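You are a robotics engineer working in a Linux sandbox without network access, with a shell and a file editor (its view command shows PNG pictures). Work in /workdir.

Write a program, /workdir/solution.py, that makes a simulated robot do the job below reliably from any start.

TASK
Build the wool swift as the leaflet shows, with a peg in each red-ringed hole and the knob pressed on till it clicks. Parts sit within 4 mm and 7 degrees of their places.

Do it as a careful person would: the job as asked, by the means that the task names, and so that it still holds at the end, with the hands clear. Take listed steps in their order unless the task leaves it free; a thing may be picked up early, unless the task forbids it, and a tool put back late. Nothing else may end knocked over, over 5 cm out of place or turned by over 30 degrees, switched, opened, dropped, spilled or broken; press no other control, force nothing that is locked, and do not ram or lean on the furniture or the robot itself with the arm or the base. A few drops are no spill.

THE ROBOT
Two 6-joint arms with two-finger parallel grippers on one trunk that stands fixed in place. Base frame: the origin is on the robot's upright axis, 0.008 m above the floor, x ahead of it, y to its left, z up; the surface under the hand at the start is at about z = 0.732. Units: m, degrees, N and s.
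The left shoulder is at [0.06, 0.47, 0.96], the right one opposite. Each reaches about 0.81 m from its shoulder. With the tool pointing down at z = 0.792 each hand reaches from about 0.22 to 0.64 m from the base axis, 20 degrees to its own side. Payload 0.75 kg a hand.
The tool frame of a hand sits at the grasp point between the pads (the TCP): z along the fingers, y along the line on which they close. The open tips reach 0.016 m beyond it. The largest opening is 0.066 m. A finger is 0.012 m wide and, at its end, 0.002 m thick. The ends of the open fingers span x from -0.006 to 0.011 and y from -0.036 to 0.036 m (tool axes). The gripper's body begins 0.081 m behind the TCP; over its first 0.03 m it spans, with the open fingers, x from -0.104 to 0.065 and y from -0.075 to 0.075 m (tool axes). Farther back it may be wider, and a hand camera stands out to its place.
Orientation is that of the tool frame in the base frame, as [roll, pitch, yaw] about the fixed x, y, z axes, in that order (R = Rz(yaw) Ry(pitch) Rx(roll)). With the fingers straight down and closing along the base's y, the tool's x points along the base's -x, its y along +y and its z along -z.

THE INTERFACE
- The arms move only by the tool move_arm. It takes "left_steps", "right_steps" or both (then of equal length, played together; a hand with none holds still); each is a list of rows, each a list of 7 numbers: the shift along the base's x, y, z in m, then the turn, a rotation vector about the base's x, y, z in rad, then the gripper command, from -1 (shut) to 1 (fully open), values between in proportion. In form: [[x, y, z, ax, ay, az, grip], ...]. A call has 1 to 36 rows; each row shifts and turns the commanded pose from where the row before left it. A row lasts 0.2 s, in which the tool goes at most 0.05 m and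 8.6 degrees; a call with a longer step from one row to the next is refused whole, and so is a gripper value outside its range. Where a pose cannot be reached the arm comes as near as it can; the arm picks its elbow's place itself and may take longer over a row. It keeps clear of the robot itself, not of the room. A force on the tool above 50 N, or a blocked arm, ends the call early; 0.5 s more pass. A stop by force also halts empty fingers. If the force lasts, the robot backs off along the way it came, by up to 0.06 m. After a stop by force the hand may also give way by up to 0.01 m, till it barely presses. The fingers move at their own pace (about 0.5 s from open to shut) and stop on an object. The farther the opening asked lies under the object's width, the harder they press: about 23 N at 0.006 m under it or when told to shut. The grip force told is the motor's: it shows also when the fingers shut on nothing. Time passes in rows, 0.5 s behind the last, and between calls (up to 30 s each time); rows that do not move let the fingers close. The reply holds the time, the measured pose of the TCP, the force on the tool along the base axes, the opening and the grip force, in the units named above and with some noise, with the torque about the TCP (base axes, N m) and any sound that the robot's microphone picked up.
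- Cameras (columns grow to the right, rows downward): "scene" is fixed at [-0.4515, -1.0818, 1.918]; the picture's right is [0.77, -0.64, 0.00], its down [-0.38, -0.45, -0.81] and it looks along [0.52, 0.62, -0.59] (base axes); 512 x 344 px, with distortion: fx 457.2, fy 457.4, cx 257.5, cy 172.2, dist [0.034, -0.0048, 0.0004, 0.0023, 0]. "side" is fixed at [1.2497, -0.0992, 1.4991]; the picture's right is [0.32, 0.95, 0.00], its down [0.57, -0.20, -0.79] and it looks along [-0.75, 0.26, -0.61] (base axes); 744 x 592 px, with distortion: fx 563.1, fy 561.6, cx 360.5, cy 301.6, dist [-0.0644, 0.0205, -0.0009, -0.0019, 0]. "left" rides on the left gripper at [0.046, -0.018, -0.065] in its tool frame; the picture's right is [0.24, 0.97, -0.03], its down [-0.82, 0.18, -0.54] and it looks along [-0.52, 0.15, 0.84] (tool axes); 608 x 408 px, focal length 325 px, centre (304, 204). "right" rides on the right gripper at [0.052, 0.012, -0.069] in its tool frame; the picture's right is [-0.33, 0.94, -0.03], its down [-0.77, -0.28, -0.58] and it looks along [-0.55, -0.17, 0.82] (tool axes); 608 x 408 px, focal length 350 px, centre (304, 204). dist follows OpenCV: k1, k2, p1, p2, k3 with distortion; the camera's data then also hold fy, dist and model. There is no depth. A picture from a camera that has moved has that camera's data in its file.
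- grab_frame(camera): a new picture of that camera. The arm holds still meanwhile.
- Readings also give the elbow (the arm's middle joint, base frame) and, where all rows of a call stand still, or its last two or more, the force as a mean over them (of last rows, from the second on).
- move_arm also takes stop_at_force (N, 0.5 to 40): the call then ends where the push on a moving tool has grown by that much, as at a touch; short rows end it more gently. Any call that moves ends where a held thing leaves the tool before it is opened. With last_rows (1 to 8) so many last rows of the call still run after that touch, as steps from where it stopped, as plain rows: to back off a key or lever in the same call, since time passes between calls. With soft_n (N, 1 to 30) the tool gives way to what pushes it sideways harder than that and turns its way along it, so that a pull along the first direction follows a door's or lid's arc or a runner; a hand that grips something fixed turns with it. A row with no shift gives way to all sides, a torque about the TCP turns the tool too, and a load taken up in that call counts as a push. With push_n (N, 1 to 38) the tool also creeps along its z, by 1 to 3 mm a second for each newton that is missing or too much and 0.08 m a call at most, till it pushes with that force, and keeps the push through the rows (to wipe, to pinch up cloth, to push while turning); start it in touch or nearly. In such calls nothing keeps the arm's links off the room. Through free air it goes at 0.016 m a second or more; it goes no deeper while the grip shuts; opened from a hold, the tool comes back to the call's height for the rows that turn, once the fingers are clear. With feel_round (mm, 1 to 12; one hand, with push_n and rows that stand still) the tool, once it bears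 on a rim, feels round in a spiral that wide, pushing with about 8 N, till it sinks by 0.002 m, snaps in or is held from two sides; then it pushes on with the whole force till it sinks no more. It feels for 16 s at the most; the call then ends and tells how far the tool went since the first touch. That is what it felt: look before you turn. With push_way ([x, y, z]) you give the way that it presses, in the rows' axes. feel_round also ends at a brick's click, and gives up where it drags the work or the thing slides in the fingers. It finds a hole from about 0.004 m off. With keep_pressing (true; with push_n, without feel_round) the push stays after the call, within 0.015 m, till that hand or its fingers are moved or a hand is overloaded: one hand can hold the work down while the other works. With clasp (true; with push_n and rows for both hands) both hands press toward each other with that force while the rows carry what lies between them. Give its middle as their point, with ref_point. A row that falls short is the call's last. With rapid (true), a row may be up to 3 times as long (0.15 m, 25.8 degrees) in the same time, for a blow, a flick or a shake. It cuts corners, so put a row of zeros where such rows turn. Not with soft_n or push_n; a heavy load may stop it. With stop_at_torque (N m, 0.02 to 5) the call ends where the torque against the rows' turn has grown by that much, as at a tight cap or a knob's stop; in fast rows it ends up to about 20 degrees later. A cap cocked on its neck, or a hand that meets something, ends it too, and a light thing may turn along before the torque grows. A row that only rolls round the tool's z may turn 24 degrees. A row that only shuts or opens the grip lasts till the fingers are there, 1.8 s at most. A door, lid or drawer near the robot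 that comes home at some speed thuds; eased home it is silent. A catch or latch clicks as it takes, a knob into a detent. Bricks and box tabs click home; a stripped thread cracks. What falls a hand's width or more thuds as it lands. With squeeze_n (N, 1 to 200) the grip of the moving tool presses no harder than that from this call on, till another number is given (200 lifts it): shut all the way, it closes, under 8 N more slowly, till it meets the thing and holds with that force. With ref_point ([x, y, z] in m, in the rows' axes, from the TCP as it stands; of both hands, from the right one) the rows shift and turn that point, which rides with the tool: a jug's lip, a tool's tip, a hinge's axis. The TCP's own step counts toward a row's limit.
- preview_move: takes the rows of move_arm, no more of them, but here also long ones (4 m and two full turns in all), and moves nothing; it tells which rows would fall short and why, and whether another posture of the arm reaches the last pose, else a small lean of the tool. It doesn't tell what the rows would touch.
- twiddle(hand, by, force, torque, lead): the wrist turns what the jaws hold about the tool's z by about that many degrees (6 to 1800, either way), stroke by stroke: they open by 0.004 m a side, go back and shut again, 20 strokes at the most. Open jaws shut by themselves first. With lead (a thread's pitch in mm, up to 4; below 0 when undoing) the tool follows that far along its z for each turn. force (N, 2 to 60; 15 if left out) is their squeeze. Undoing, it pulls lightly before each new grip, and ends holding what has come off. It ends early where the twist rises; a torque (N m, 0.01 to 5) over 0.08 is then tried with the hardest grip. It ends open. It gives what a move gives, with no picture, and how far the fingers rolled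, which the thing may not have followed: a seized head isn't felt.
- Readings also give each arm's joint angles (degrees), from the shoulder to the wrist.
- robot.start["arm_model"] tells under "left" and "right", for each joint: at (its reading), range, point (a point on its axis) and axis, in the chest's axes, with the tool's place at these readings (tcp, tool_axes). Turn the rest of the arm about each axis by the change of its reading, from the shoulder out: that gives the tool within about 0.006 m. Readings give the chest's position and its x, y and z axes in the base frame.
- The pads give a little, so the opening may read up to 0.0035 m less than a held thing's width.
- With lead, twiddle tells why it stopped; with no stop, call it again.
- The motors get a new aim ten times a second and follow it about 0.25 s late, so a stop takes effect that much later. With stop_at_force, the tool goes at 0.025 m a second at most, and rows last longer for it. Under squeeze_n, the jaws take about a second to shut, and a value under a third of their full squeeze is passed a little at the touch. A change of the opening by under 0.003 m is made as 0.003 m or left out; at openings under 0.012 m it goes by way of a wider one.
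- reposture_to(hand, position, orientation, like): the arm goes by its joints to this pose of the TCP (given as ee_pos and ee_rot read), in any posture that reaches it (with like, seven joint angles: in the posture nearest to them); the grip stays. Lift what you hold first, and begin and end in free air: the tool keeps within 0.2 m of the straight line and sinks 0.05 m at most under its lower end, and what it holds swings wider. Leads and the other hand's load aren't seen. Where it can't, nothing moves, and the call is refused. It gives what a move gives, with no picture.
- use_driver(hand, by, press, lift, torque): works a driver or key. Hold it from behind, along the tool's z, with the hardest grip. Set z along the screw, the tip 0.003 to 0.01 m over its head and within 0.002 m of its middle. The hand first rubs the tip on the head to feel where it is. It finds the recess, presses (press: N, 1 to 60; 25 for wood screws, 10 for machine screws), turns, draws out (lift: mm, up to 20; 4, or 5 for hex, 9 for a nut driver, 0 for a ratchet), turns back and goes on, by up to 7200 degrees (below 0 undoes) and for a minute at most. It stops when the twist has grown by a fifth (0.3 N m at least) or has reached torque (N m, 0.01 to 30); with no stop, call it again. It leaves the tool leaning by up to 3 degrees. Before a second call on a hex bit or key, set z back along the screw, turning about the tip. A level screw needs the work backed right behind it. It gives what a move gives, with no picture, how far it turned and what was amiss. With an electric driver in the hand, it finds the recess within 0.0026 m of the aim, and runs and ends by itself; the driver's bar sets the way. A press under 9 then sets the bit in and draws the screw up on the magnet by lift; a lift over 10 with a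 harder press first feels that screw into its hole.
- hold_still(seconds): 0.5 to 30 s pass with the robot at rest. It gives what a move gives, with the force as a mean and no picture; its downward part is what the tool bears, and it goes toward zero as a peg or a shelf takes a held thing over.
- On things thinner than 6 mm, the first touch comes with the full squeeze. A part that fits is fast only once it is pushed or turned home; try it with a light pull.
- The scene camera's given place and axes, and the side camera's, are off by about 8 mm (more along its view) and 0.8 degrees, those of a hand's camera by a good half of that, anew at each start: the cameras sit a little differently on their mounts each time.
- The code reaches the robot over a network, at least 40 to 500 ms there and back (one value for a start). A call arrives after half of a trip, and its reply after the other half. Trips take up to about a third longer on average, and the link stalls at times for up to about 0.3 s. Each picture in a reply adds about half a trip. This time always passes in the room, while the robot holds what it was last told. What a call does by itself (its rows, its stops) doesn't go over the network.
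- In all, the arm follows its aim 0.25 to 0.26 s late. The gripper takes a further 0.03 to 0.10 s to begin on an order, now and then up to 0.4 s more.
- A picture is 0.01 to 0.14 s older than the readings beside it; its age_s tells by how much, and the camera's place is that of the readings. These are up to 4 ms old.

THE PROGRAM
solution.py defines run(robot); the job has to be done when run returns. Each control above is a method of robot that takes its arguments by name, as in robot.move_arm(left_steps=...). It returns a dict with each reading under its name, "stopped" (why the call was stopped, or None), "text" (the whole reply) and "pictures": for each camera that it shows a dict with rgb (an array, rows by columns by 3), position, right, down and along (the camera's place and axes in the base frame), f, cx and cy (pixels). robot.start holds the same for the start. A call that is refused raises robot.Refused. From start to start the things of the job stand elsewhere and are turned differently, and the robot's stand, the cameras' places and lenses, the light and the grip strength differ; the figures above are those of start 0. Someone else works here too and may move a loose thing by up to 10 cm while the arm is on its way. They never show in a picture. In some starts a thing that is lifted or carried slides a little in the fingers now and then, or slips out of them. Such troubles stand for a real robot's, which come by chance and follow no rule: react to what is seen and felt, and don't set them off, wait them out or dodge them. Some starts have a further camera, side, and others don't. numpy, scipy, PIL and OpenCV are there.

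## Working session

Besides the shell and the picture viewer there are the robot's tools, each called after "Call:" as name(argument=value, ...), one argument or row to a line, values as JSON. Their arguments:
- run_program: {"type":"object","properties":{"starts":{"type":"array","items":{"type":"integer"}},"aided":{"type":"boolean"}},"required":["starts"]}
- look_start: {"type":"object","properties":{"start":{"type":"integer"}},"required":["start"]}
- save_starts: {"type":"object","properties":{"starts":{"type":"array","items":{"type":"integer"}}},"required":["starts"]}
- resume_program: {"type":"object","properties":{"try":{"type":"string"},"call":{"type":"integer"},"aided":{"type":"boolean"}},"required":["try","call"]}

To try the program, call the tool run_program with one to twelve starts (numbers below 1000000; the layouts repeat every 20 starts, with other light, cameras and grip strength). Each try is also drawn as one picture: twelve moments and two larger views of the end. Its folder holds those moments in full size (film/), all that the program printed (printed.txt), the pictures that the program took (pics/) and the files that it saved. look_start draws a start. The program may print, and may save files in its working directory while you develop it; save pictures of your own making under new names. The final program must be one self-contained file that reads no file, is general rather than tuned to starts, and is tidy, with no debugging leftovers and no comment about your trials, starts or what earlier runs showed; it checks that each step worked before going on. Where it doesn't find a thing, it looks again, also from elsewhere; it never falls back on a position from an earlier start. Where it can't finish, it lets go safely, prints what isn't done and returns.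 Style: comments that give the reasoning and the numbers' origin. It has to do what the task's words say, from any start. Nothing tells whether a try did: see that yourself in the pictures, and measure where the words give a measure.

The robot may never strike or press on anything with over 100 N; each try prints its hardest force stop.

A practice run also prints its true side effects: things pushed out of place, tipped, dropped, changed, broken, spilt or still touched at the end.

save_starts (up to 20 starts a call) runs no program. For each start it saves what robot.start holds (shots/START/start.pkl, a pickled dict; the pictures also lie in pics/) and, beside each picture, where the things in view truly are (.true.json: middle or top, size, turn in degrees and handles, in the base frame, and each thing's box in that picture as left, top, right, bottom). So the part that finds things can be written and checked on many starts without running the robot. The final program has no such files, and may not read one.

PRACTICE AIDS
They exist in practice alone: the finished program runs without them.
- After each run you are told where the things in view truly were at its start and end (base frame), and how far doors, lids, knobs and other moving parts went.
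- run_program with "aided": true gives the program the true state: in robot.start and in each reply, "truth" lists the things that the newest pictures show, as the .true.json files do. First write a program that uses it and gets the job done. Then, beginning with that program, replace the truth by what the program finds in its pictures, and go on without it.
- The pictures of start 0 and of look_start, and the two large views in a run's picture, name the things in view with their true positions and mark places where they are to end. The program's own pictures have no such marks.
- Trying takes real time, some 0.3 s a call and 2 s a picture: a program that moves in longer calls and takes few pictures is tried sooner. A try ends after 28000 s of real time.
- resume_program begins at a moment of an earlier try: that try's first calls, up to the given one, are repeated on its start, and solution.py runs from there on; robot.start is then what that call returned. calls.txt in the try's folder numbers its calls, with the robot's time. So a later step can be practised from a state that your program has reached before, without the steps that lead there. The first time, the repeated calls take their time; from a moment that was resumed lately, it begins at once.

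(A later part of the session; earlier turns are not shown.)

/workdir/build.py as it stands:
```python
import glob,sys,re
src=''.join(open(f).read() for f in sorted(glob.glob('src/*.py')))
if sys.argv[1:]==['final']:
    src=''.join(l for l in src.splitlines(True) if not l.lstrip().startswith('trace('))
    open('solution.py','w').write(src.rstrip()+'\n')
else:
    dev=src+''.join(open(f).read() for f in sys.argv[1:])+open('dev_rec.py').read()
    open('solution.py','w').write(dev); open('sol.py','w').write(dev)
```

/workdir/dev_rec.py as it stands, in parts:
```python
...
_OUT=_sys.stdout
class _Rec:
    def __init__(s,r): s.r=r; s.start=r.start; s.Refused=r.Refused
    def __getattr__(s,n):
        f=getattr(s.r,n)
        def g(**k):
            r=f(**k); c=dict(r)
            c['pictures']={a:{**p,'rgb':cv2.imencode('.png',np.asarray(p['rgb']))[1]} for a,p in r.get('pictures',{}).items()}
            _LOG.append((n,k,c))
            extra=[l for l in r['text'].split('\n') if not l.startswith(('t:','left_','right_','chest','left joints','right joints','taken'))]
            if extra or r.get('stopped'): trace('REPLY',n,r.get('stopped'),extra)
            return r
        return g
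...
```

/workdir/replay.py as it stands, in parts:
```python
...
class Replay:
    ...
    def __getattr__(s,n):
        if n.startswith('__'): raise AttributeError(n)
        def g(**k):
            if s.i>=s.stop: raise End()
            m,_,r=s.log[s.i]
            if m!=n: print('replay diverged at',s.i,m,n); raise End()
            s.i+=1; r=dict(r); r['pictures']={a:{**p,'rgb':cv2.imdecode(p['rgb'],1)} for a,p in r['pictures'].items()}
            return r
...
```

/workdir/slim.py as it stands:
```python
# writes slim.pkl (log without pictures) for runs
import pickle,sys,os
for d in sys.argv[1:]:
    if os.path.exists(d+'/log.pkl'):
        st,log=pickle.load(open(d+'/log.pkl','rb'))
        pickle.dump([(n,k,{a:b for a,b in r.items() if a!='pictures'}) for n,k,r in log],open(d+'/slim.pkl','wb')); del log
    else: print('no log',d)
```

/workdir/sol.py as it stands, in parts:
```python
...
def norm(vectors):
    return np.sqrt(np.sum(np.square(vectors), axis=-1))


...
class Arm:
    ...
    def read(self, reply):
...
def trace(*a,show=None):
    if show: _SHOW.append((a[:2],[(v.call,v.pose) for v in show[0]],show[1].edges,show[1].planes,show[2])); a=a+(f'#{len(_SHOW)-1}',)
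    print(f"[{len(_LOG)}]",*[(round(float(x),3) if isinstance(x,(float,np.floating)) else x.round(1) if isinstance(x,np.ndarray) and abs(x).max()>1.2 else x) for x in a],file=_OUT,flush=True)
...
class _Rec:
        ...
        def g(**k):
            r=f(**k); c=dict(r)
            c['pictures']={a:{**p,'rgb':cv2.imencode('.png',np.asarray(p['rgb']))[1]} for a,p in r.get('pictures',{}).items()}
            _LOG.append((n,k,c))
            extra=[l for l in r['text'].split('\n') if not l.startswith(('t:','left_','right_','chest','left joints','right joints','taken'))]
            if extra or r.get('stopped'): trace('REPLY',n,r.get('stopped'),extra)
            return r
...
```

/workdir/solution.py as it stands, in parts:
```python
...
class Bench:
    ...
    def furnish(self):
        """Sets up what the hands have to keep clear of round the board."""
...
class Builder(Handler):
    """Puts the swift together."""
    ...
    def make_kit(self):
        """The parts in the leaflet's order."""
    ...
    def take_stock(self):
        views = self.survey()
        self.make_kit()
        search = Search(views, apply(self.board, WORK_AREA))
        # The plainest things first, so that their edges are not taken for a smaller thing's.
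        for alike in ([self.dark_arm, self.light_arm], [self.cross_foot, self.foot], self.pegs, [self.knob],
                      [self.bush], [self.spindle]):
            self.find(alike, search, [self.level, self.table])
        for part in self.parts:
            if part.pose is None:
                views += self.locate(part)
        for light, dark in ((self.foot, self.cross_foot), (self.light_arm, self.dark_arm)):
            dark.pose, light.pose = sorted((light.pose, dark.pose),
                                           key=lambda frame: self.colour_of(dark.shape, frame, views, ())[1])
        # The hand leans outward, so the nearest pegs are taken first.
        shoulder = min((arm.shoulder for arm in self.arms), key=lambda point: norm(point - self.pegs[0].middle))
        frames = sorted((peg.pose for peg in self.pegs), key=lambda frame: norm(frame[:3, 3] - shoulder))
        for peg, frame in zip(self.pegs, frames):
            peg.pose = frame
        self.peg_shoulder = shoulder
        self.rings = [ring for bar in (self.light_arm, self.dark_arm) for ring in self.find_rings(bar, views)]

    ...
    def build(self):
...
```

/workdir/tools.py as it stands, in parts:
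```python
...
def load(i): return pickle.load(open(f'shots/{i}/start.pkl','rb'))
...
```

```bash
cd /workdir && export OMP_NUM_THREADS=1; grep -h "real time" runs/016*/trace.txt runs/013*/trace.txt; cat > dr.py <<'E'
import pickle,numpy as np,re,glob,sys
def T(log,i,d):
    while 0<=i<len(log):
        if log[i][0]=='grab_frame': 
            out=list(log[i][2].get('truth') or [])
            if 0<=i+d<len(log) and log[i+d][0]=='grab_frame': out+=log[i+d][2].get('truth') or []
            return out
        i+=d
    return []
for d in sorted(glob.glob('runs/'+sys.argv[1])):
    try: log=pickle.load(open(d+'/slim.pkl','rb'))
    except: continue
    for l in open(d+'/trace.txt'):
        if 'grip peg' in l: g=l.split()[2:5]+[l.split('lean')[1].split()[0]]
        if 'peg offset' in l:
            c=int(l[1:l.index(']')])
            if c>=len(log): continue
            n,k,r=log[c]
            if n!='move_arm': continue
            h='left' if 'left_steps' in k else 'right'; s=np.array(k[h+'_steps'])
            if s[0,6]<-.9: continue
            tcp=np.array(r[h+'_ee_pos']); a,b=T(log,c,-1),T(log,c,1)
            P=lambda TT:[t for t in TT if 'peg' in t['name']]
            p0=min(P(a),key=lambda t:np.linalg.norm(tcp-t['centre'])); p1=min(P(b),key=lambda t:np.linalg.norm(np.array(p0['centre'])-t['centre']),default=None)
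            arms=[t for t in a if 'arm' in t['name']]; holes=[(np.array(t['centre'][:2])+k*t['size'][0]*113/335*np.array([np.cos(np.radians(t['yaw'])),np.sin(np.radians(t['yaw']))])) for t in arms for k in(1,-1)]
            e=min((np.array(p0['centre'][:2])-q for q in holes),key=np.linalg.norm)*1000
            print(d[-2:],c,*g[1:],l.split('offset')[1].strip(),'| true',e.round(1),p0['tilt'],'gapz',round((p0['foot_top_z'][0]-arms[0]['foot_top_z'][1])*1000),'->',p1 and (((np.array(p1['centre'])-p0['centre'])*1000).round(),p1['tilt']),r.get('heard') or '')
E
python dr.py "016*" | sed 's/array//;s/  */ /g'
```

```text
[1886] real time 13707.566 cpu 2517.647
[151] real time 878.875 cpu 105.89
[1521] real time 10729.814 cpu 2297.484
[1191] real time 4724.88 cpu 683.284
[2211] real time 15903.74 cpu 3931.899
[2432] real time 16557.851 cpu 4024.457
[378] real time 1090.975 cpu 159.47
[1399] real time 9126.957 cpu 1488.918
[2383] real time 17566.356 cpu 3999.059
[2117] real time 15898.256 cpu 3406.459
[58] real time 167.021 cpu 25.093
[547] real time 1382.351 cpu 125.752
[287] real time 701.621 cpu 91.076
[1287] real time 3083.921 cpu 425.312
[58] real time 139.613 cpu 20.191
[1343] real time 3109.059 cpu 687.033
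[844] real time 2081.109 cpu 405.142
[854] real time 2024.133 cpu 294.526
[814] real time 2109.525 cpu 345.992
[558] real time 1402.282 cpu 267.506
[590] real time 1327.776 cpu 181.88
[610] real time 1384.161 cpu 199.134
[904] real time 2152.495 cpu 171.45
60 432 1 right 30.0 [0.398 0.249 0.789] tilt 0.389 | true [0.4 0.2] 1 gapz 3 -> (([ 216., 17., -115.]), 89) thud
60 535 2 right 30.0 [ 0.2 0.8 -1.3] tilt 1.667 | true [0.1 1.8] 0 gapz 2 -> (([ -5., -15., -9.]), 15) 
60 595 2 left 15.0 [-0.309 -0.031 0.374] tilt 1.059 | true [-0.2 -0.6] 1 gapz 4 -> (([ -8., -1., -71.]), 141) 
60 664 3 right 15.0 [ 0.359 -0.113 -0.168] tilt 0.543 | true [-2.1 0.3] 2 gapz 3 -> (([ 140., -127., -61.]), 0) thud
60 734 3 left -50.0 [-0.198 -0.346 -1.043] tilt 0.71 | true [-0.3 -0.5] 1 gapz 3 -> (([ 171., -131., -60.]), 0) thud, thud
60 780 4 right 15.0 [ 0.329 -0.085 -0.125] tilt 0.332 | true [-0.4 1.2] 1 gapz 5 -> (([ 1., -1., -17.]), 0) 
60 1685 1 right 55.0 [ 0.123 0.132 -0.942] tilt 0.643 | true [ 0.4 -0.2] 1 gapz 2 -> (([ -1., 0., -15.]), 0) 
63 403 1 right 50.0 [ 0.638 -0.283 -0.087] tilt 0.928 | true [ 1.3 -1.4] 1 gapz 2 -> (([-88., -99., -90.]), 108) thud
63 519 2 right 40.0 [ 0.47 -0.475 0.856] tilt 2.017 | true [-1.1 -2.3] 4 gapz 3 -> (([ 39., 42., -107.]), 89) 
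63 618 3 right 20.0 [0.105 0.736 0.022] tilt 1.014 | true [0.8 2. ] 0 gapz 3 -> (([-24., 32., -93.]), 107) 
63 689 3 right 60.0 [0.205 0.309 0.328] tilt 0.101 | true [1.7 0.6] 0 gapz 4 -> (([ 0., -1., -17.]), 0) 
63 724 4 right 15.0 [ 0. 0.4 -2.3] tilt 1.129 | true [-0.4 1.3] 1 gapz 1 -> (([ 0., -1., -14.]), 0) 
65 543 1 right 45.0 [ 0.2 -0.3 1.2] tilt 0.439 | true [-0.1 -0.9] 1 gapz 5 -> (([202., 35., -79.]), 127) 
65 596 1 right 35.0 [-0.459 0.119 0.52 ] tilt 1.564 | true [0.2 1.3] 0 gapz 4 -> (([ 5., -8., -13.]), 10) 
65 739 3 right 15.0 [-0.06 0.023 -0.018] tilt 0.761 | true [-0.3 0.2] 1 gapz 4 -> (([ 96., 107., -48.]), 89) 
65 832 4 right 35.0 [-0.139 -0.151 -0.682] tilt 0.763 | true [-0.4 0.4] 0 gapz 3 -> (([-14., -18., -9.]), 17) 
65 978 4 left 55.0 [0.582 0.222 1.197] tilt 0.121 | true [ 0.3 -0.3] 0 gapz 5 -> (([ -45., -46., -105.]), 89) 
65 1063 1 right 55.0 [ 0.499 0.222 -1.165] tilt 0.315 | true [-0.3 0.3] 0 gapz 3 -> (([ -9., 4., -10.]), 11) 
65 1129 1 left 15.0 [-0.018 0.723 -0.087] tilt 1.512 | true [ 1.1 -0.7] 1 gapz 3 -> (([ 36., -190., -103.]), 89) thud, thud, thud, thud
68 610 1 right 35.0 [-0.242 -0.601 0.422] tilt 0.841 | true [-0.7 -0.6] 0 gapz 4 -> (([ 35., 211., -110.]), 89) thud
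68 672 1 left 55.0 [ 0.307 -0.719 1.054] tilt 0.245 | true [ 1. -1.] 0 gapz 5 -> (([ 109., -449., -64.]), 0) thud
68 711 2 right 35.0 [0.29 0.287 0.844] tilt 0.187 | true [0. 1.] 0 gapz 5 -> (([ 40., 97., -110.]), 89) thud
68 785 3 right 20.0 [ 0.031 -0.1 0.315] tilt 0.115 | true [ 0.4 -0.8] 0 gapz 3 -> (([ 6., 12., -16.]), 0) 
68 826 4 right 15.0 [0.026 0.209 1.04 ] tilt 1.224 | true [-0.4 0.9] 0 gapz 4 -> (([-19., 10., -12.]), 17) 
68 915 4 right 15.0 [-0.057 0.371 1.064] tilt 0.966 | true [0.2 1.1] 1 gapz 4 -> (([-21., 6., -18.]), 0) 
68 980 1 right 40.0 [-0.718 0.208 -0.124] tilt 0.584 | true [-0.5 1.4] 0 gapz 4 -> (([ 105., -5., -109.]), 89) 
69 467 1 right 40.0 [0.4 0.2 1.7] tilt 0.31 | true [ 0. -0.3] 1 gapz 6 -> (([-12., -1., -14.]), 13) 
69 593 1 right 45.0 [0.3 0.4 1.2] tilt 0.427 | true [-0. 0.1] 1 gapz 5 -> (([ 241., -326., -61.]), 0) thud, thud
69 732 3 right 25.0 [ 0.303 -0.018 -1.164] tilt 0.142 | true [0.4 0. ] 0 gapz 4 -> (([ 275., -192., -60.]), 0) thud, thud, thud
69 797 3 right 45.0 [-0.159 -0.113 -0.462] tilt 0.089 | true [-0. -0.4] 0 gapz 3 -> (([ 23., -50., -90.]), 69) 
71 404 1 right 40.0 [ 0.378 -0.098 0.291] tilt 0.91 | true [1. 0.4] 1 gapz 4 -> (([ -1., 0., -16.]), 0) 
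71 442 2 right 40.0 [ 0.5 0.3 -2. ] tilt 0.943 | true [1. 1.8] 1 gapz 1 -> (([ 8., -10., -8.]), 19) 
71 504 1 left -40.0 [ 0.344 -0.151 -0.485] tilt 0.482 | true [-0.2 0.4] 1 gapz 3 -> (([ 0., 0., -16.]), 0) 
71 558 2 left 25.0 [-0.017 0.291 -0.163] tilt 1.002 | true [0.5 0.4] 1 gapz 4 -> (([ 9., -185., -59.]), 0) thud, thud
71 649 3 right 15.0 [ 0.23 -0.242 -0.094] tilt 0.553 | true [-1.1 0.9] 2 gapz 4 -> (([ 1., -1., -17.]), 0) 
71 681 4 right 25.0 [-0.499 -0.258 -0.353] tilt 0.534 | true [-0.9 -1.1] 1 gapz 3 -> (([ 105., 33., -106.]), 96) 
73 462 1 right 50.0 [0.128 0.155 0.942] tilt 0.482 | true [-0.3 -0.4] 1 gapz 5 -> (([ 44., -42., -110.]), 89) 
73 559 2 right 35.0 [ 0.575 0.176 -0.029] tilt 1.509 | true [1.4 0.5] 1 gapz 3 -> (([ -2., -13., -11.]), 13) 
73 612 2 left 15.0 [-0.103 -0.201 -0.135] tilt 0.254 | true [-0.6 -0.3] 0 gapz 4 -> (([ 219., -75., -109.]), 89) thud, thud
73 654 3 right 25.0 [-0.065 -0.009 -0.613] tilt 0.157 | true [0.4 0.5] 0 gapz 3 -> (([ -67., -13., -109.]), 89) 
73 747 4 right 30.0 [-0.144 -0.345 0.157] tilt 0.555 | true [-0.7 -0.6] 1 gapz 3 -> (([ 90., -60., -108.]), 89) thud, thud
73 815 4 right 60.0 [ 0.169 -0.303 0.12 ] tilt 0.402 | true [-0.4 -1. ] 0 gapz 3 -> (([ 61., -11., -88.]), 90) 
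73 1088 3 right 55.0 [-0.613 0.429 -0.27 ] tilt 0.593 | true [-0.4 -0.5] 1 gapz 3 -> (([ 18., 56., -88.]), 90) 
76 393 1 right 35.0 [-0.374 -0.205 0.667] tilt 0.229 | true [-0.7 0. ] 0 gapz 4 -> (([ 62., 72., -105.]), 89) 
76 455 1 left 55.0 [ 0.13 -0.356 0.454] tilt 0.271 | true [1.9 0.2] 0 gapz 4 -> (([ -1., 0., -17.]), 0) 
76 531 2 right 30.0 [ 0.433 -0.239 -0.069] tilt 0.111 | true [ 0.2 -1.9] 1 gapz 3 -> (([-108., -57., -92.]), 106) 
76 625 3 right 15.0 [0.397 0.62 0.739] tilt 0.378 | true [-0.2 0.8] 1 gapz 5 -> (([104., -99., -94.]), 106) thud, thud
76 713 4 right 15.0 [ 0.143 -0.653 -0.276] tilt 0.902 | true [-0.8 -0.2] 1 gapz 3 -> (([ 19., -11., -12.]), 25) 
76 843 1 right 35.0 [0.103 0.322 1.155] tilt 0.405 | true [-0.2 0.2] 0 gapz 5 -> (([-20., 3., -18.]), 0) 
76 975 2 left 30.0 [ 0.3 -0.3 1.3] tilt 0.424 | true [ 0.4 -1.1] 0 gapz 5 -> (([-119., -76., -98.]), 101) 
```

```bash
cd /workdir && export OMP_NUM_THREADS=1; python slim.py runs/013* runs/01[012]*; cat > dr2.py <<'E'
import pickle,numpy as np,re,glob,sys
exec(open('dr.py').read().split('for d in')[0])
for d in sorted(glob.glob('runs/'+sys.argv[1])):
    try: log=pickle.load(open(d+'/slim.pkl','rb'))
    except: continue
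    sk=[]
    for l in open(d+'/trace.txt'):
        if 'grip peg' in l: g=l.split()[3:4]+[l.split('lean')[1].split()[0]]; sk=[]
        if ' sink ' in l: w=l.split('sink')[1].replace('[',' ').replace(']',' ').split(); sk.append(f'{float(w[1]):.1f}({np.hypot(float(w[2]),float(w[3])):.1f})')
        if 'peg offset' in l:
            c=int(l[1:l.index(']')]); n,k,r=log[c]
            h='left' if 'left_steps' in k else 'right'; s=np.array(k[h+'_steps'])
            tcp=np.array(r[h+'_ee_pos']); a,b=T(log,c,-1),T(log,c,1)
            def st(TT):
                u={tuple(t['centre']):t for t in TT}.values(); top=max([t['foot_top_z'][1] for t in u if 'knob' in t['name']],default=.8)
                return 'arms',[t['tilt'] for t in u if 'arm' in t['name']],[round(t['yaw']%90) for t in u if 'arm' in t['name']][:1],'pegs',[t['tilt'] for t in u if 'peg' in t['name'] and (t['centre'][2]>top-.01 or t['tilt']>5)]
            print(d[-2:],c,*g,' '.join(sk),'|',l.split('offset')[1].strip(),*st(a),'LET GO' if s[0,6]>-.9 or np.array(log[c+1][1].get(h+'_steps',[[-1]*7]))[0,6]>-.9 else 'retry',*st(b)); sk=[]
E
python dr2.py "013*" | sed 's/array//;s/  */ /g'
```

```text
41 543 3 35.0 12.0(0.9) 8.9(0.6) 4.6(1.4) | [-0.5 -0.5 3.7] arms [0, 0] [0] pegs [2] LET GO arms [] [] pegs []
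43 396 2 60.0 16.1(1.2) 16.1(1.4) 16.4(1.0) | [-0.8 1.5 15.3] arms [0, 0] [61] pegs [1] retry arms [0, 0] [61] pegs [0]
43 419 2 60.0 14.2(1.8) 13.0(1.1) 9.1(1.5) 10.5(1.7) 7.7(0.9) 5.8(0.5) 4.0(0.5) | [-0.7 -0.1 3.8] arms [0] [61] pegs [1] LET GO arms [0] [61] pegs [0]
43 456 3 35.0 14.8(0.6) 12.6(1.3) 11.9(0.8) 12.8(2.5) 9.1(0.4) 2.2(2.3) | [-0.3 -0.8 3.3] arms [0] [60] pegs [0, 0] LET GO arms [0] [60] pegs [0, 0]
43 493 1 35.0 11.1(0.5) 10.3(1.7) 7.0(0.9) 2.9(1.1) | [ 0.3 -0.9 2.2] arms [0] [60] pegs [0, 0, 1] LET GO arms [0] [60] pegs [0, 0, 0]
43 538 4 15.0 15.9(1.7) 13.2(1.3) 11.9(0.8) 10.7(0.7) 9.2(0.6) 8.6(1.8) 5.7(0.7) 3.6(1.3) | [ 9.7 -5.4 10.5] arms [5] [55] pegs [89, 2, 89, 89] retry arms [0, 0] [55] pegs [89, 1, 89, 89]
43 555 4 15.0 13.9(1.8) 11.5(1.0) 9.6(0.8) 5.8(1.0) 2.6(1.5) | [-0.4 -0. 2.6] arms [1] [55] pegs [89, 1, 89, 89] LET GO arms [0] [55] pegs [89, 0, 89, 89]
43 608 2 55.0 10.7(0.3) 9.1(0.4) 7.2(0.6) 5.1(1.2) | [-0.4 -0.5 10.8] arms [3, 3] [55] pegs [89, 3, 89, 0] retry arms [0] [57] pegs [89, 0, 89, 1]
43 625 2 55.0 14.9(1.6) 14.8(2.8) 12.9(0.5) 10.9(0.6) 8.0(1.7) 6.3(1.4) 4.4(1.5) | [0.4 0.5 3.3] arms [0, 0] [57] pegs [89, 0, 89, 0] LET GO arms [0, 0] [57] pegs [89, 0, 89, 0]
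46 501 4 30.0 16.4(2.1) 16.4(2.5) 12.3(1.3) 12.9(0.6) 9.9(0.5) 8.0(0.4) 5.9(0.9) 3.9(0.7) | [-0.5 -0.3 4.5] arms [0] [8] pegs [0] LET GO arms [0, 0] [8] pegs [0]
47 382 4 40.0 8.3(0.5) 5.2(0.5) | [0.1 0.8 4.9] arms [0, 0] [8] pegs [0] LET GO arms [0, 0] [8] pegs [0]
47 417 3 40.0 12.5(1.1) 10.7(0.5) 9.4(0.4) 6.8(0.3) -1.1(2.7) | [-0.5 -1.4 -0.7] arms [1] [7] pegs [0, 0] LET GO arms [0] [9] pegs [89, 89, 89]
48 500 2 35.0 16.1(0.9) 14.3(0.9) 14.0(1.8) 8.8(0.5) 5.7(1.2) | [ 0.1 -1.4 12. ] arms [3, 3] [1] pegs [1] retry arms [0, 0] [0] pegs [1]
48 515 2 35.0 13.7(0.7) 9.4(1.2) 3.6(1.6) | [-0.4 -0.7 3.7] arms [0, 0] [1] pegs [0, 0] LET GO arms [0, 0] [2] pegs [0]
48 592 4 35.0 11.7(1.1) 8.3(0.4) 4.6(0.7) | [-0.5 0.3 11.5] arms [0, 3] [1] pegs [1, 0] retry arms [0] [0] pegs [0, 0]
48 611 4 35.0 16.1(1.6) 15.8(1.6) 15.1(0.8) 11.6(1.6) 12.5(1.3) 9.9(0.5) 8.6(0.4) 4.9(0.1) | [-0.1 -0.3 5.1] arms [0] [0] pegs [0, 0] LET GO arms [0] [0] pegs [0, 0]
48 658 1 15.0 12.8(0.4) 9.2(0.4) 6.3(0.4) 3.0(0.2) | [0.7 0.1 2.6] arms [0] [0] pegs [0, 0, 2] LET GO arms [0] [0] pegs [0, 0, 0]
48 689 3 15.0 13.6(1.0) 10.0(1.2) 6.9(1.9) 4.0(0.4) | [0. 0.3 2.7] arms [0, 4, 3, 3] [89] pegs [10, 2, 99, 109, 2, 3, 4] LET GO arms [0, 0] [1] pegs [89, 0, 89, 89]
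49 466 4 45.0 7.8(1.4) 1.6(2.6) | [-2.5 -1.6 1.7] arms [6, 6] [1] pegs [1, 1] LET GO arms [0] [6] pegs [89]
```

```bash
cd /workdir && export OMP_NUM_THREADS=1; cat rp.py; sed -e "s/^            print(d.*/            from scipy.spatial.transform import Rotation as R_; M=R_.from_euler('xyz',r[h+'_ee_rot'],degrees=True).as_matrix(); y=M[:2,1]; x=np.array([-y[1],y[0]]); dd=(np.array(p1['centre'])-p0['centre'])[:2]*1000; pv=[q for q in log[:c] if q[0]=='move_arm'][-1][2]; p1['tilt']>5 and np.linalg.norm(dd)<130 and print(d[-2:],c,h,g[3],'tool x,y',round(dd@x),round(dd@y),'tilt',p1['tilt'],'hand moved',((np.array(r[h+'_ee_pos'])-pv[h+'_ee_pos'])*1000).round(1),pv[h+'_finger_gap'],pv[h+'_finger_force'])/" dr.py > dr3.py; python dr3.py "016*"; cat runs/016_start71/calls.txt | sed -n 425,436p
```

```text
# rp.py RUN STOP [module]: replay the run's own code up to a call; pickles the builder's state to v/state_RUN_STOP.pkl
import sys,importlib.util,pickle,numpy as np,time
from replay import *
run,stop=sys.argv[1],int(sys.argv[2])
spec=importlib.util.spec_from_file_location('sol',f'runs/{run}/solution.py'); S=importlib.util.module_from_spec(spec); sys.modules['sol']=S; spec.loader.exec_module(S)
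S._OUT=open('/dev/null','w'); R=Replay(run,stop); B=S.Builder(R); tv=B.travel
def travel(arm,goal):
    try: tv(arm,goal)
    except S.Unreachable:
        names=['platform','stands','shelf']+[p.name for p in B.parts]
        for nm,q in(('start',arm.aim),('goal',arm.reach(goal))):
            print(run,R.i,nm,np.degrees(q).round(),arm.tool_at(q)[:3,3].round(3))
            for h in(0,.02,.04,.07,.1,.14):
                j=arm.joints_for(S.shifted(arm.tool_at(q),h*S.UP))
                print('  ',h,None if j is None else [(n,round(c*1e3)) for n,b in zip(names,B.bodies()) for c in [S.clearance(S.skin_of(arm.laden(j)),[b],.03)] if c<.03])
                if j is None: break
        raise End()
B.travel=travel
try: B.build()
except End: pass
60 535 right 30.0 tool x,y 15 -3 tilt 15 hand moved [-0.5  0.2  0.1] 0.0108 29.1
60 595 left 15.0 tool x,y 8 -1 tilt 141 hand moved [0.1 0.  0. ] 0.0108 28.7
63 519 right 40.0 tool x,y -56 -13 tilt 89 hand moved [ 0.4  0.1 -0.8] 0.011 32.8
63 618 right 20.0 tool x,y -5 40 tilt 107 hand moved [0. 0. 0.] 0.011 33.0
65 596 right 35.0 tool x,y 4 -9 tilt 10 hand moved [-0.4 -0.4 -3. ] 0.0109 21.2
65 832 right 35.0 tool x,y 22 -4 tilt 17 hand moved [-0.2  0.5  0.8] 0.0109 20.3
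65 978 left 55.0 tool x,y -20 -61 tilt 89 hand moved [ 0.1 -0.2  0.2] 0.0109 20.7
65 1063 right 55.0 tool x,y 8 6 tilt 11 hand moved [0.5 0.1 1.8] 0.0109 21.6
68 711 right 35.0 tool x,y -95 45 tilt 89 hand moved [0. 0. 0.] 0.0116 26.4
68 826 right 15.0 tool x,y 19 9 tilt 17 hand moved [ 0.2  0.  -0.3] 0.0116 26.2
68 980 right 40.0 tool x,y -52 -91 tilt 89 hand moved [0. 0. 0.] 0.0113 26.3
69 467 right 40.0 tool x,y 9 8 tilt 13 hand moved [0.4 0.5 1.2] 0.011 22.9
69 797 right 45.0 tool x,y -25 -49 tilt 69 hand moved [0.6 0.2 0.3] 0.0088 22.4
71 442 right 40.0 tool x,y 1 -13 tilt 19 hand moved [0.4 0.  0.3] 0.0105 32.6
71 681 right 25.0 tool x,y -98 -50 tilt 96 hand moved [-0.1 -0.1 -0.3] 0.0105 32.8
73 462 right 50.0 tool x,y 0 -61 tilt 89 hand moved [ 0.3 -0.5 -0.2] 0.0115 32.8
73 559 right 35.0 tool x,y 12 -5 tilt 13 hand moved [ 0.9 -0.3 -0.1] 0.0115 32.9
73 654 right 25.0 tool x,y 64 23 tilt 89 hand moved [-0.2  0.4  0.4] 0.0115 33.0
73 747 right 30.0 tool x,y -89 -62 tilt 89 hand moved [-0.1  0.2  0.2] 0.0115 32.8
73 815 right 60.0 tool x,y -62 4 tilt 90 hand moved [0.6 0.5 0.7] 0.0115 33.2
73 1088 right 55.0 tool x,y -48 -34 tilt 90 hand moved [ 0.1 -0.3 -0.4] 0.0115 33.4
76 393 right 35.0 tool x,y -94 -11 tilt 89 hand moved [0.1 0.3 1.2] 0.0109 33.3
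76 531 right 30.0 tool x,y 119 27 tilt 106 hand moved [ 0.2  0.1 -0.3] 0.0109 32.9
76 713 right 15.0 tool x,y -20 -10 tilt 25 hand moved [0.  0.2 0.1] 0.0109 32.8
425 690.3 s move_arm
426 692.3 s move_arm
427 695.9 s move_arm
428 696.0 s grab_frame
429 701.1 s move_arm
430 701.2 s grab_frame
431 702.2 s move_arm
432 703.1 s move_arm
433 703.2 s grab_frame
434 703.5 s grab_frame
435 704.5 s move_arm
436 705.4 s move_arm
```

```bash
cd /workdir && export OMP_NUM_THREADS=1; cat > state.py <<'E'
# state.py RUN CALL: replays the run's own code up to a call; writes st_RUN_CALL.py, whose restore(robot) gives the Builder for resume_program
import sys,importlib.util,pickle,numpy as np,base64
from replay import *
run,stop=sys.argv[1],int(sys.argv[2])
spec=importlib.util.spec_from_file_location('sol',f'runs/{run}/solution.py'); S=importlib.util.module_from_spec(spec); sys.modules['sol']=S; spec.loader.exec_module(S)
S._OUT=open('v/state_trace.txt','w'); R=Replay(run,stop); B=S.Builder(R)
try: B.build()
except End: pass
print('replayed to',R.i)
st=dict(B={k:getattr(B,k) for k in('level','board','scale','site','peg_shoulder')},rings=[(B.parts.index(b),x) for b,x in B.rings],
 parts=[(p.pose,p.mounted,p.tries) for p in B.parts],
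 arms=[({k:v for k,v in a.__dict__.items() if k not in('robot','other','held','reply')},B.parts.index(a.held) if a.held else None) for a in B.arms])
open(f'st_{run}_{stop}.py','w').write(f'''

def restore(robot):
    import pickle,base64
    st=pickle.loads(base64.b64decode({base64.b64encode(pickle.dumps(st))!r}))
    pic=dict(right=[1,0,0],down=[0,1,0],along=[0,0,1],position=[0,0,0]); robot.start['pictures']=dict(left=pic,right=pic)
    B=Builder(robot); B.__dict__.update(st['B']); B.furnish(); B.make_kit(); B.rings=[(B.parts[i],x) for i,x in st['rings']]
    for b in (B.light_arm,B.dark_arm): b.shape=b.make_shape((-113,113))
    for p,s in zip(B.parts,st['parts']): p.pose,p.mounted,p.tries=s
    for a,(d,h) in zip(B.arms,st['arms']): a.__dict__.update(d); a.held=None if h is None else B.parts[h]; a.read(robot.start)
    return B
''')
E
time python state.py 016_start71 432; tail -4 v/state_trace.txt | cut -c1-200; grep -F "[430]" runs/016_start71/trace.txt | cut -c1-200
python - <<'E'
s=open('dev_rec.py').read()
s=s.replace("""        def g(**k):
""","""        def g(**k):
            if _time.time()-_T0>_LIMIT or len(_LOG)>_CALLS: raise _Cut()
""").replace("class _Rec:","""_T0=_time.time(); _LIMIT=globals().get('_LIMIT',2700); _CALLS=globals().get('_CALLS',1000); _print=print
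def print(*a,**k):
    if 'file' in k or not str(a[0]).startswith('Trying'): _print(*a,**k)
class _Cut(Exception): pass
class _Rec:""")
open('dev_rec.py','w').write(s)
E
```

```text
replayed to 432
[0]    move miss [ 0.213 -0.577  0.459]
[0]    move miss [-3.1  1.5  0. ]
[0] hold peg 2 (0, 0, 0) support 0.551 state [-0.56   0.028 -0.171  0.22   0.87  -0.192  0.   ] doubt 0.409 #87
[0] refit dark arm support 0.415 moved [-0.108 -0.443  0.059] tilt 0.516 doubt 1.1 #88
[430] hold peg 2 (0, 0, 0) support 0.551 state [-0.56   0.028 -0.171  0.22   0.87  -0.192  0.   ] doubt 0.409 #87
[430] refit dark arm support 0.415 moved [-0.108 -0.443  0.059] tilt 0.516 doubt 1.1 #88
real	2m3.394s
user	1m46.602s
sys	0m3.565s
```

```bash
cd /workdir && wc -l src/*.py && cat src/70_build.py
```

```text
   114 src/00_head.py
   194 src/10_shape.py
   275 src/20_arm.py
    95 src/30_view.py
   107 src/35_calib.py
   120 src/40_fit.py
    95 src/45_search.py
   162 src/50_part.py
   316 src/60_bench.py
   265 src/65_hands.py
   315 src/70_build.py
  2058 total
# ---------------------------------------------------------------- building

ARMS_TO_FEET = 40 * DEG   # the light arm's turn against the light foot in the leaflet's view from above
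HOLE_FLOOR = 4            # mm of wood under the foot's blind hole
KNOB_GAP = 3.5            # mm between arms and knob: 4.8 as it rests on the spindle, 2 once it has clicked
PATIENCE = 10             # tries for each part


class Builder(Handler):
    """Puts the swift together."""

    def __init__(self, robot):
        super().__init__(robot)
        self.site = None         # the foot's place
        self.rings = []          # the pegs' places
        self.disturbed = False   # whether the swift may have been touched since it was last looked at

    def make_kit(self):
        """The parts in the leaflet's order."""
        scale = self.scale
        self.foot, self.cross_foot = Bar("foot", FOOT, True, scale), Bar("cross foot", FOOT, False, scale)
        self.light_arm = Bar("light arm", ARM, True, scale, PEG_HOLES)
        self.dark_arm = Bar("dark arm", ARM, False, scale, PEG_HOLES)
        self.spindle, self.bush, self.knob = Spindle("spindle", scale), Bush("bush", scale), Knob("knob", scale)
        self.pegs = [Peg(f"peg {number}", scale) for number in (1, 2, 3, 4)]
        self.stack = [self.foot, self.cross_foot, self.spindle, self.bush, self.light_arm, self.dark_arm, self.knob]
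        self.parts = self.stack + self.pegs
        self.foot.riders = self.cross_foot.riders = self.parts
        self.light_arm.riders = self.dark_arm.riders = [self.light_arm, self.dark_arm, *self.pegs]
        self.spindle.holders = [self.board @ pose(BLOCK_HOLE * scale * MM)]
        for peg in self.pegs:
            peg.holders = [self.board @ pose(hole * scale * MM) for hole in RACK_HOLES]

    def take_stock(self):
        views = self.survey()
        self.make_kit()
        search = Search(views, apply(self.board, WORK_AREA))
        # The plainest things first, so that their edges are not taken for a smaller thing's.
        for alike in ([self.dark_arm, self.light_arm], [self.cross_foot, self.foot], self.pegs, [self.knob],
                      [self.bush], [self.spindle]):
            self.find(alike, search, [self.level, self.table])
        for part in self.parts:
            if part.pose is None:
                views += self.locate(part)
        for light, dark in ((self.foot, self.cross_foot), (self.light_arm, self.dark_arm)):
            dark.pose, light.pose = sorted((light.pose, dark.pose),
                                           key=lambda frame: self.colour_of(dark.shape, frame, views, ())[1])
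        # The hand leans outward, so the nearest pegs are taken first.
        shoulder = min((arm.shoulder for arm in self.arms), key=lambda point: norm(point - self.pegs[0].middle))
        frames = sorted((peg.pose for peg in self.pegs), key=lambda frame: norm(frame[:3, 3] - shoulder))
        for peg, frame in zip(self.pegs, frames):
            peg.pose = frame
        self.peg_shoulder = shoulder
        self.rings = [ring for bar in (self.light_arm, self.dark_arm) for ring in self.find_rings(bar, views)]

    def find_rings(self, bar, views):
        """The red-ringed holes of an arm, one in each half, as (arm, place along it)."""
        def redness(x):
            points = apply(bar.pose, ([x, 0, ARM[2]] + 0.41 * RING * spokes(16)) * self.scale * MM)
            seen = [(view, points[view.shows(points)]) for view in views]
            tones = [sample(view.tones, view.project(spots)[None])[0] for view, spots in seen if len(spots)]
            return np.median(np.concatenate(tones) @ [0, 1, -1]) if tones else -np.inf

        place = abs(max(PEG_HOLES, key=redness))
        trace("rings", bar.name, place, [round(redness(x)) if np.isfinite(redness(x)) else None for x in PEG_HOLES])
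        bar.shape = bar.make_shape((-place, place))
        return [(bar, side * place * self.scale * MM) for side in (-1, 1)]

    # ---- where things go

    def choose_site(self):
        """A pose for the foot at which the swift stands clear of the other parts and both hands reach all of it.

        Best is midway between the shoulders, just clear of the robot's stand, with each foot pointing at a shoulder.
        """
        def crowding(site):
            crossed = [site, site @ pose(axes=rot_z(np.pi / 2))]
            feet = np.concatenate([apply(frame, self.foot.shape.skin[::3]) for frame in crossed])
            if np.any(abs(apply(inverse(self.board), feet)[:, :2]) > BOARD[:2] * self.scale * MM / 2):
                return np.inf
            raised = pose((self.foot.height + self.bush.height) * UP, rot_z(ARMS_TO_FEET))
            arms = np.concatenate([apply(frame @ raised, self.light_arm.shape.skin[::3]) for frame in crossed])
            late = self.fixtures + [part.body for part in (self.knob, *self.pegs)]
            rooms = np.array([clearance(feet, self.bodies(self.foot), 0.06), clearance(arms, late, 0.06)])
            return np.sum((0.06 / rooms - 1) ** 2) if rooms.min() > 0.01 else np.inf

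        options = []
        for x, y, turn in itertools.product(np.arange(0.36, 0.56, 0.015), np.arange(-0.12, 0.13, 0.02),
                                            range(-40, 41, 10)):
            site = pose([x, y, self.level], rot_z((50 + turn) * DEG))
            # The hand that sets the pegs has to reach past the middle, if with a light load and more lean.
            rings = apply(site @ pose(axes=rot_z(ARMS_TO_FEET)), self.rings[0][1] * spokes(4))
            reach = max(norm((rings - self.peg_shoulder)[:, :2]).max() - 0.07,
                        *(norm((site[:3, 3] - arm.shoulder)[:2]) for arm in self.arms))
            options.append((((reach - 0.55) / 0.05) ** 2 + (turn / 25) ** 2, site))
        _, site = cheapest(options, crowding)
        if site is None:
            raise Setback("there is no room for the swift")
        trace("site", site[:3, 3], bearing(site[:3, 0]) / DEG, _)
        return site

    def seat_of(self, part):
        """The part's seat on the swift as that was last seen."""
        def upright(place, height, turn=0.0):
            return pose([*place[:2], self.level + height], rot_z(turn))

        def across(bar):
            return bearing(bar.pose[:3, 0]) + np.pi / 2

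        if part is self.foot:
            return Seat(self.site)
        feet = self.foot.height
        if part is self.cross_foot:
            return Seat(upright(self.foot.middle, 0, across(self.foot)), feet, [self.foot])
        hole = apply(self.cross_foot.pose, feet * UP)
        floor = HOLE_FLOOR * self.scale * MM
        if part is self.spindle:
            return Seat(upright(hole, floor), feet - floor, [self.foot, self.cross_foot])
        tip, length = apply(self.spindle.pose, self.spindle.height * UP), floor + self.spindle.height
        post = [self.cross_foot, self.spindle]
        if part is self.bush:
            return Seat(upright(hole, feet), length - feet, post, tip)
        under = feet + self.bush.height
        if part is self.light_arm:
            turn = across(self.cross_foot) + ARMS_TO_FEET
            return Seat(upright(self.spindle.middle, under, turn), length - under, post, tip)
        if part is self.dark_arm:
            return Seat(upright(self.light_arm.middle, under, across(self.light_arm)), length - under, [self.light_arm])
        if part is self.knob:
            over = under + self.dark_arm.height + KNOB_GAP * self.scale * MM
            return Seat(upright(self.dark_arm.middle, over), length - over, [self.dark_arm])
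        bar, place = self.rings[self.pegs.index(part)]
        tenon = PEG[2][1] * self.scale * MM
        return Seat(pose(apply(bar.pose, [place, 0, bar.height]) - tenon * UP), tenon, [bar])

    def is_seated(self, part):
        """Whether the part, as last seen, is within a little less than the 4 mm and 7 degrees that are asked."""
        offset = inverse(self.seat_of(part).pose) @ part.pose
        turn = abs(wrap(bearing(offset[:3, 0]), np.pi))
        trace("seated?", part.name, offset[:3, 3] / MM, "tilt", tilt_of(offset) / DEG, "turn", turn / DEG)
        # The spindle keeps bush and knob straight; they are too squat for their tilt to be seen that finely.
        if tilt_of(offset) > (25 if part in (self.bush, self.knob) else 6.5) * DEG or abs(offset[2, 3]) > 3.5 * MM:
            return False
        if part is self.foot:   # it need only be handy
            return norm(offset[:2, 3]) < 10 * MM and turn < 6 * DEG
        return norm(offset[:2, 3]) < 3.5 * MM and (turn < 6 * DEG or not isinstance(part, Bar))

    # ---- mounting

    def line_up(self, arm):
        """Brings the held peg to just above its hole; tells whether both cameras see it there.

        The arms rock under the lightest touch of a held peg, and shake their pegs out. So a peg is dropped in.
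        """
        peg = arm.held
        for height, within in ((DROP + 5 * MM, MM), (DROP, 0.5 * MM), (DROP, 0.5 * MM), (DROP, 0.5 * MM)):
            seat = self.seat_of(peg)
            goal = self.tool_for(arm, seat.at(seat.depth + height))
            arm.settle(goal, arm.hold[:3, 3], within, 2 * MM, 12, fine=True)
            if not self.check_load(arm, seat, [View(arm), View(arm.other)]):
                break
            offset = inverse(self.seat_of(peg).at(seat.depth + DROP)) @ arm.tool @ arm.hold
            trace("peg offset", offset[:3, 3] / MM, "tilt", tilt_of(offset) / DEG)
            if norm(offset[:2, 3]) < 0.8 * MM and offset[2, 3] < 2.5 * MM and tilt_of(offset) < 2.5 * DEG:
                return True
        return False

    def insert(self, arm):
        """Puts the held part into its seat, and looks whether it is there."""
        part = arm.held
        opening = self.carry(arm, self.seat_of(part))
        self.disturbed = True
        for _ in range(3):
            self.inspect_load(arm, self.seat_of(part))
            seat = self.seat_of(part)
            if self.line_up(arm) if part in self.pegs else self.lower(arm, seat):
                break
            arm.glide(self.tool_for(arm, seat.at(seat.depth + HOVER)), 6 * MM)
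        else:
            raise Setback(f"the {part.name} does not go in")
        self.let_go(arm, opening)
        part.pose = self.seat_of(part).pose
        views = [View(arm), View(arm.other)]
        for base in seat.bases:
            self.track(base, views)
        if not (self.refit(part, views) and self.is_seated(part)):
            raise Setback(f"the {part.name} is not seen in its seat")
        self.disturbed = False

    def press_knob(self):
        """Presses on the knob's dome, harder and harder, till it clicks. Fingers that grip it would slide."""
        knob, opening, tips = self.knob, 13 * MM, 8.5 * MM   # tips this far apart centre themselves on the dome
        frame, options = pose(knob.middle - knob.shape.middle), []
        for arm, lean in itertools.product(self.arms, (0, 10, 20, 30, 40)):
            grip = grip_at(knob.height * UP, lean * DEG, tips)
            cost, hand = self.hand_for(arm, knob, frame, grip, LIFT, [opening])
            options.append((cost + (lean / 20) ** 2, (arm, hand)))
        _, choice = cheapest(options)
        if choice is None:
            raise Setback("no hand gets at the knob")
        arm, (tool, _) = choice
        trace("press", arm.name, arm.joints_for(tool) / DEG, tilt_of(tool) / DEG)
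        self.park(arm.other)
        arm.opening = opening
        self.travel(arm, shifted(tool, LIFT * UP))
        self.disturbed = True
        arm.sink(lambda height: shifted(tool, height * UP), PAD + tips * UP, 2 * MM, -8 * MM, (0, *range(3, 40, 3)))
        arm.glide(shifted(tool, LIFT * UP))
        if not self.clicked:
            raise Setback("the knob has not clicked")

    @property
    def clicked(self):
        return any(arm.clicks for arm in self.arms)

    def fetch(self, part):
        """Picks a part up so that it can go into its seat, by way of a stopover if need be, unless it is there."""
        for _ in range(3):
            views = self.locate(part)
            if part is self.foot:
                self.site = self.choose_site()
            if self.is_seated(part):
                return
            seat = self.seat_of(part)
            plan = self.plan_grip(part, seat)
            if plan:
                self.pick_up(part, views, *plan)
                return
            place = self.stopover(part, seat)
            self.pick_up(part, views, *self.plan_grip(part, place))
            self.lay_down(self.carrier, place)
        raise Setback(f"the {part.name} cannot be taken the right way up")

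    def mount(self, part):
        """One try at having a part in its seat. After two tries with one grip, it is put back and gripped anew."""
        if self.carrier and (self.carrier.held is not part or part.tries % 2):
            self.put_back(self.carrier)
        if part in self.pegs and sum(peg.tries for peg in self.pegs) == 1:   # the farthest ring first
            self.rings.sort(key=lambda ring: -norm(apply(ring[0].pose, [ring[1], 0, 0]) - self.peg_shoulder))
        if not self.carrier:
            self.fetch(part)
        if self.carrier:
            self.insert(self.carrier)
        if part is self.knob and not self.clicked:
            self.press_knob()
        part.mounted = True

    def check_swift(self):
        """Looks where the swift stands now; what is not seen in its seat has to be mounted anew."""
        mounted = [part for part in self.parts if part.mounted]
        views = []
        for _ in range(3 if mounted else 0):
            views.append(self.look(skin_of([part.body for part in mounted]), views, distance=0.28))
        # The feet may have been pushed over the felt, and the arms turn freely.
        for bar in [bar for bar in (self.cross_foot, self.foot) if bar.mounted][:1]:
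            self.track(bar, views, spreads(5, 1, 1, 4), [shifted(bar.pose, way) for way in (0, *0.012 * spokes(6))])
        for bar in [bar for bar in (self.dark_arm, self.light_arm) if bar.mounted][:1]:
            turns = [bar.pose @ pose(axes=rot_z(turn * DEG)) for turn in range(-40, 41, 5)]
            self.track(bar, views, spreads(2, 1, 2, 3), turns)
        # The top part holds those under it in place, and the knob, once it has clicked, holds them all.
        for part in [part for part in reversed(mounted) if part in self.pegs or not self.clicked]:
            guesses = [part.pose, self.seat_of(part).pose]
            part.mounted = self.refit(part, views, guesses=guesses) and self.is_seated(part)
            if part.mounted and part in self.stack:
                break
        self.disturbed = False

    # ---- the whole job

    def next_part(self):
        """The first part that is not mounted, or of the pegs the one tried least; None if that is hopeless."""
        if self.clicked:
            self.knob.mounted = True
        waiting = [part for part in self.stack if not part.mounted]
        waiting += sorted((peg for peg in self.pegs if not peg.mounted), key=lambda peg: peg.tries // 2)
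        return waiting[0] if waiting and waiting[0].tries < PATIENCE else None

    def build(self):
        self.take_stock()
        for _ in range(PATIENCE * len(self.parts)):
            try:
                if self.disturbed or not self.next_part():
                    self.check_swift()
                part = self.next_part()
                if part is None:
                    return
                part.tries += 1
                self.mount(part)
            except Setback as setback:
                trace("SETBACK", setback)
                print(f"Trying again: {setback}.")
                with contextlib.suppress(Setback):
                    self.recover()

    def leave(self):
        """Takes the hands away, empty, and tells what is not done."""
        for _ in range(3):
            with contextlib.suppress(Setback):
                if self.carrier:
                    self.put_back(self.carrier)
            with contextlib.suppress(Setback):
                self.recover()
        missing = [part.name for part in self.parts if not part.mounted] if self.parts else ["all parts"]
        trace("END", missing)
        print(f"Not mounted: {', '.join(missing)}." if missing else "The swift is built.")


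def run(robot):
    builder = Builder(robot)
    try:
        builder.build()
    except Setback as setback:
        trace("SETBACK", setback)
        print(f"Cannot go on: {setback}.")
    builder.leave()
```

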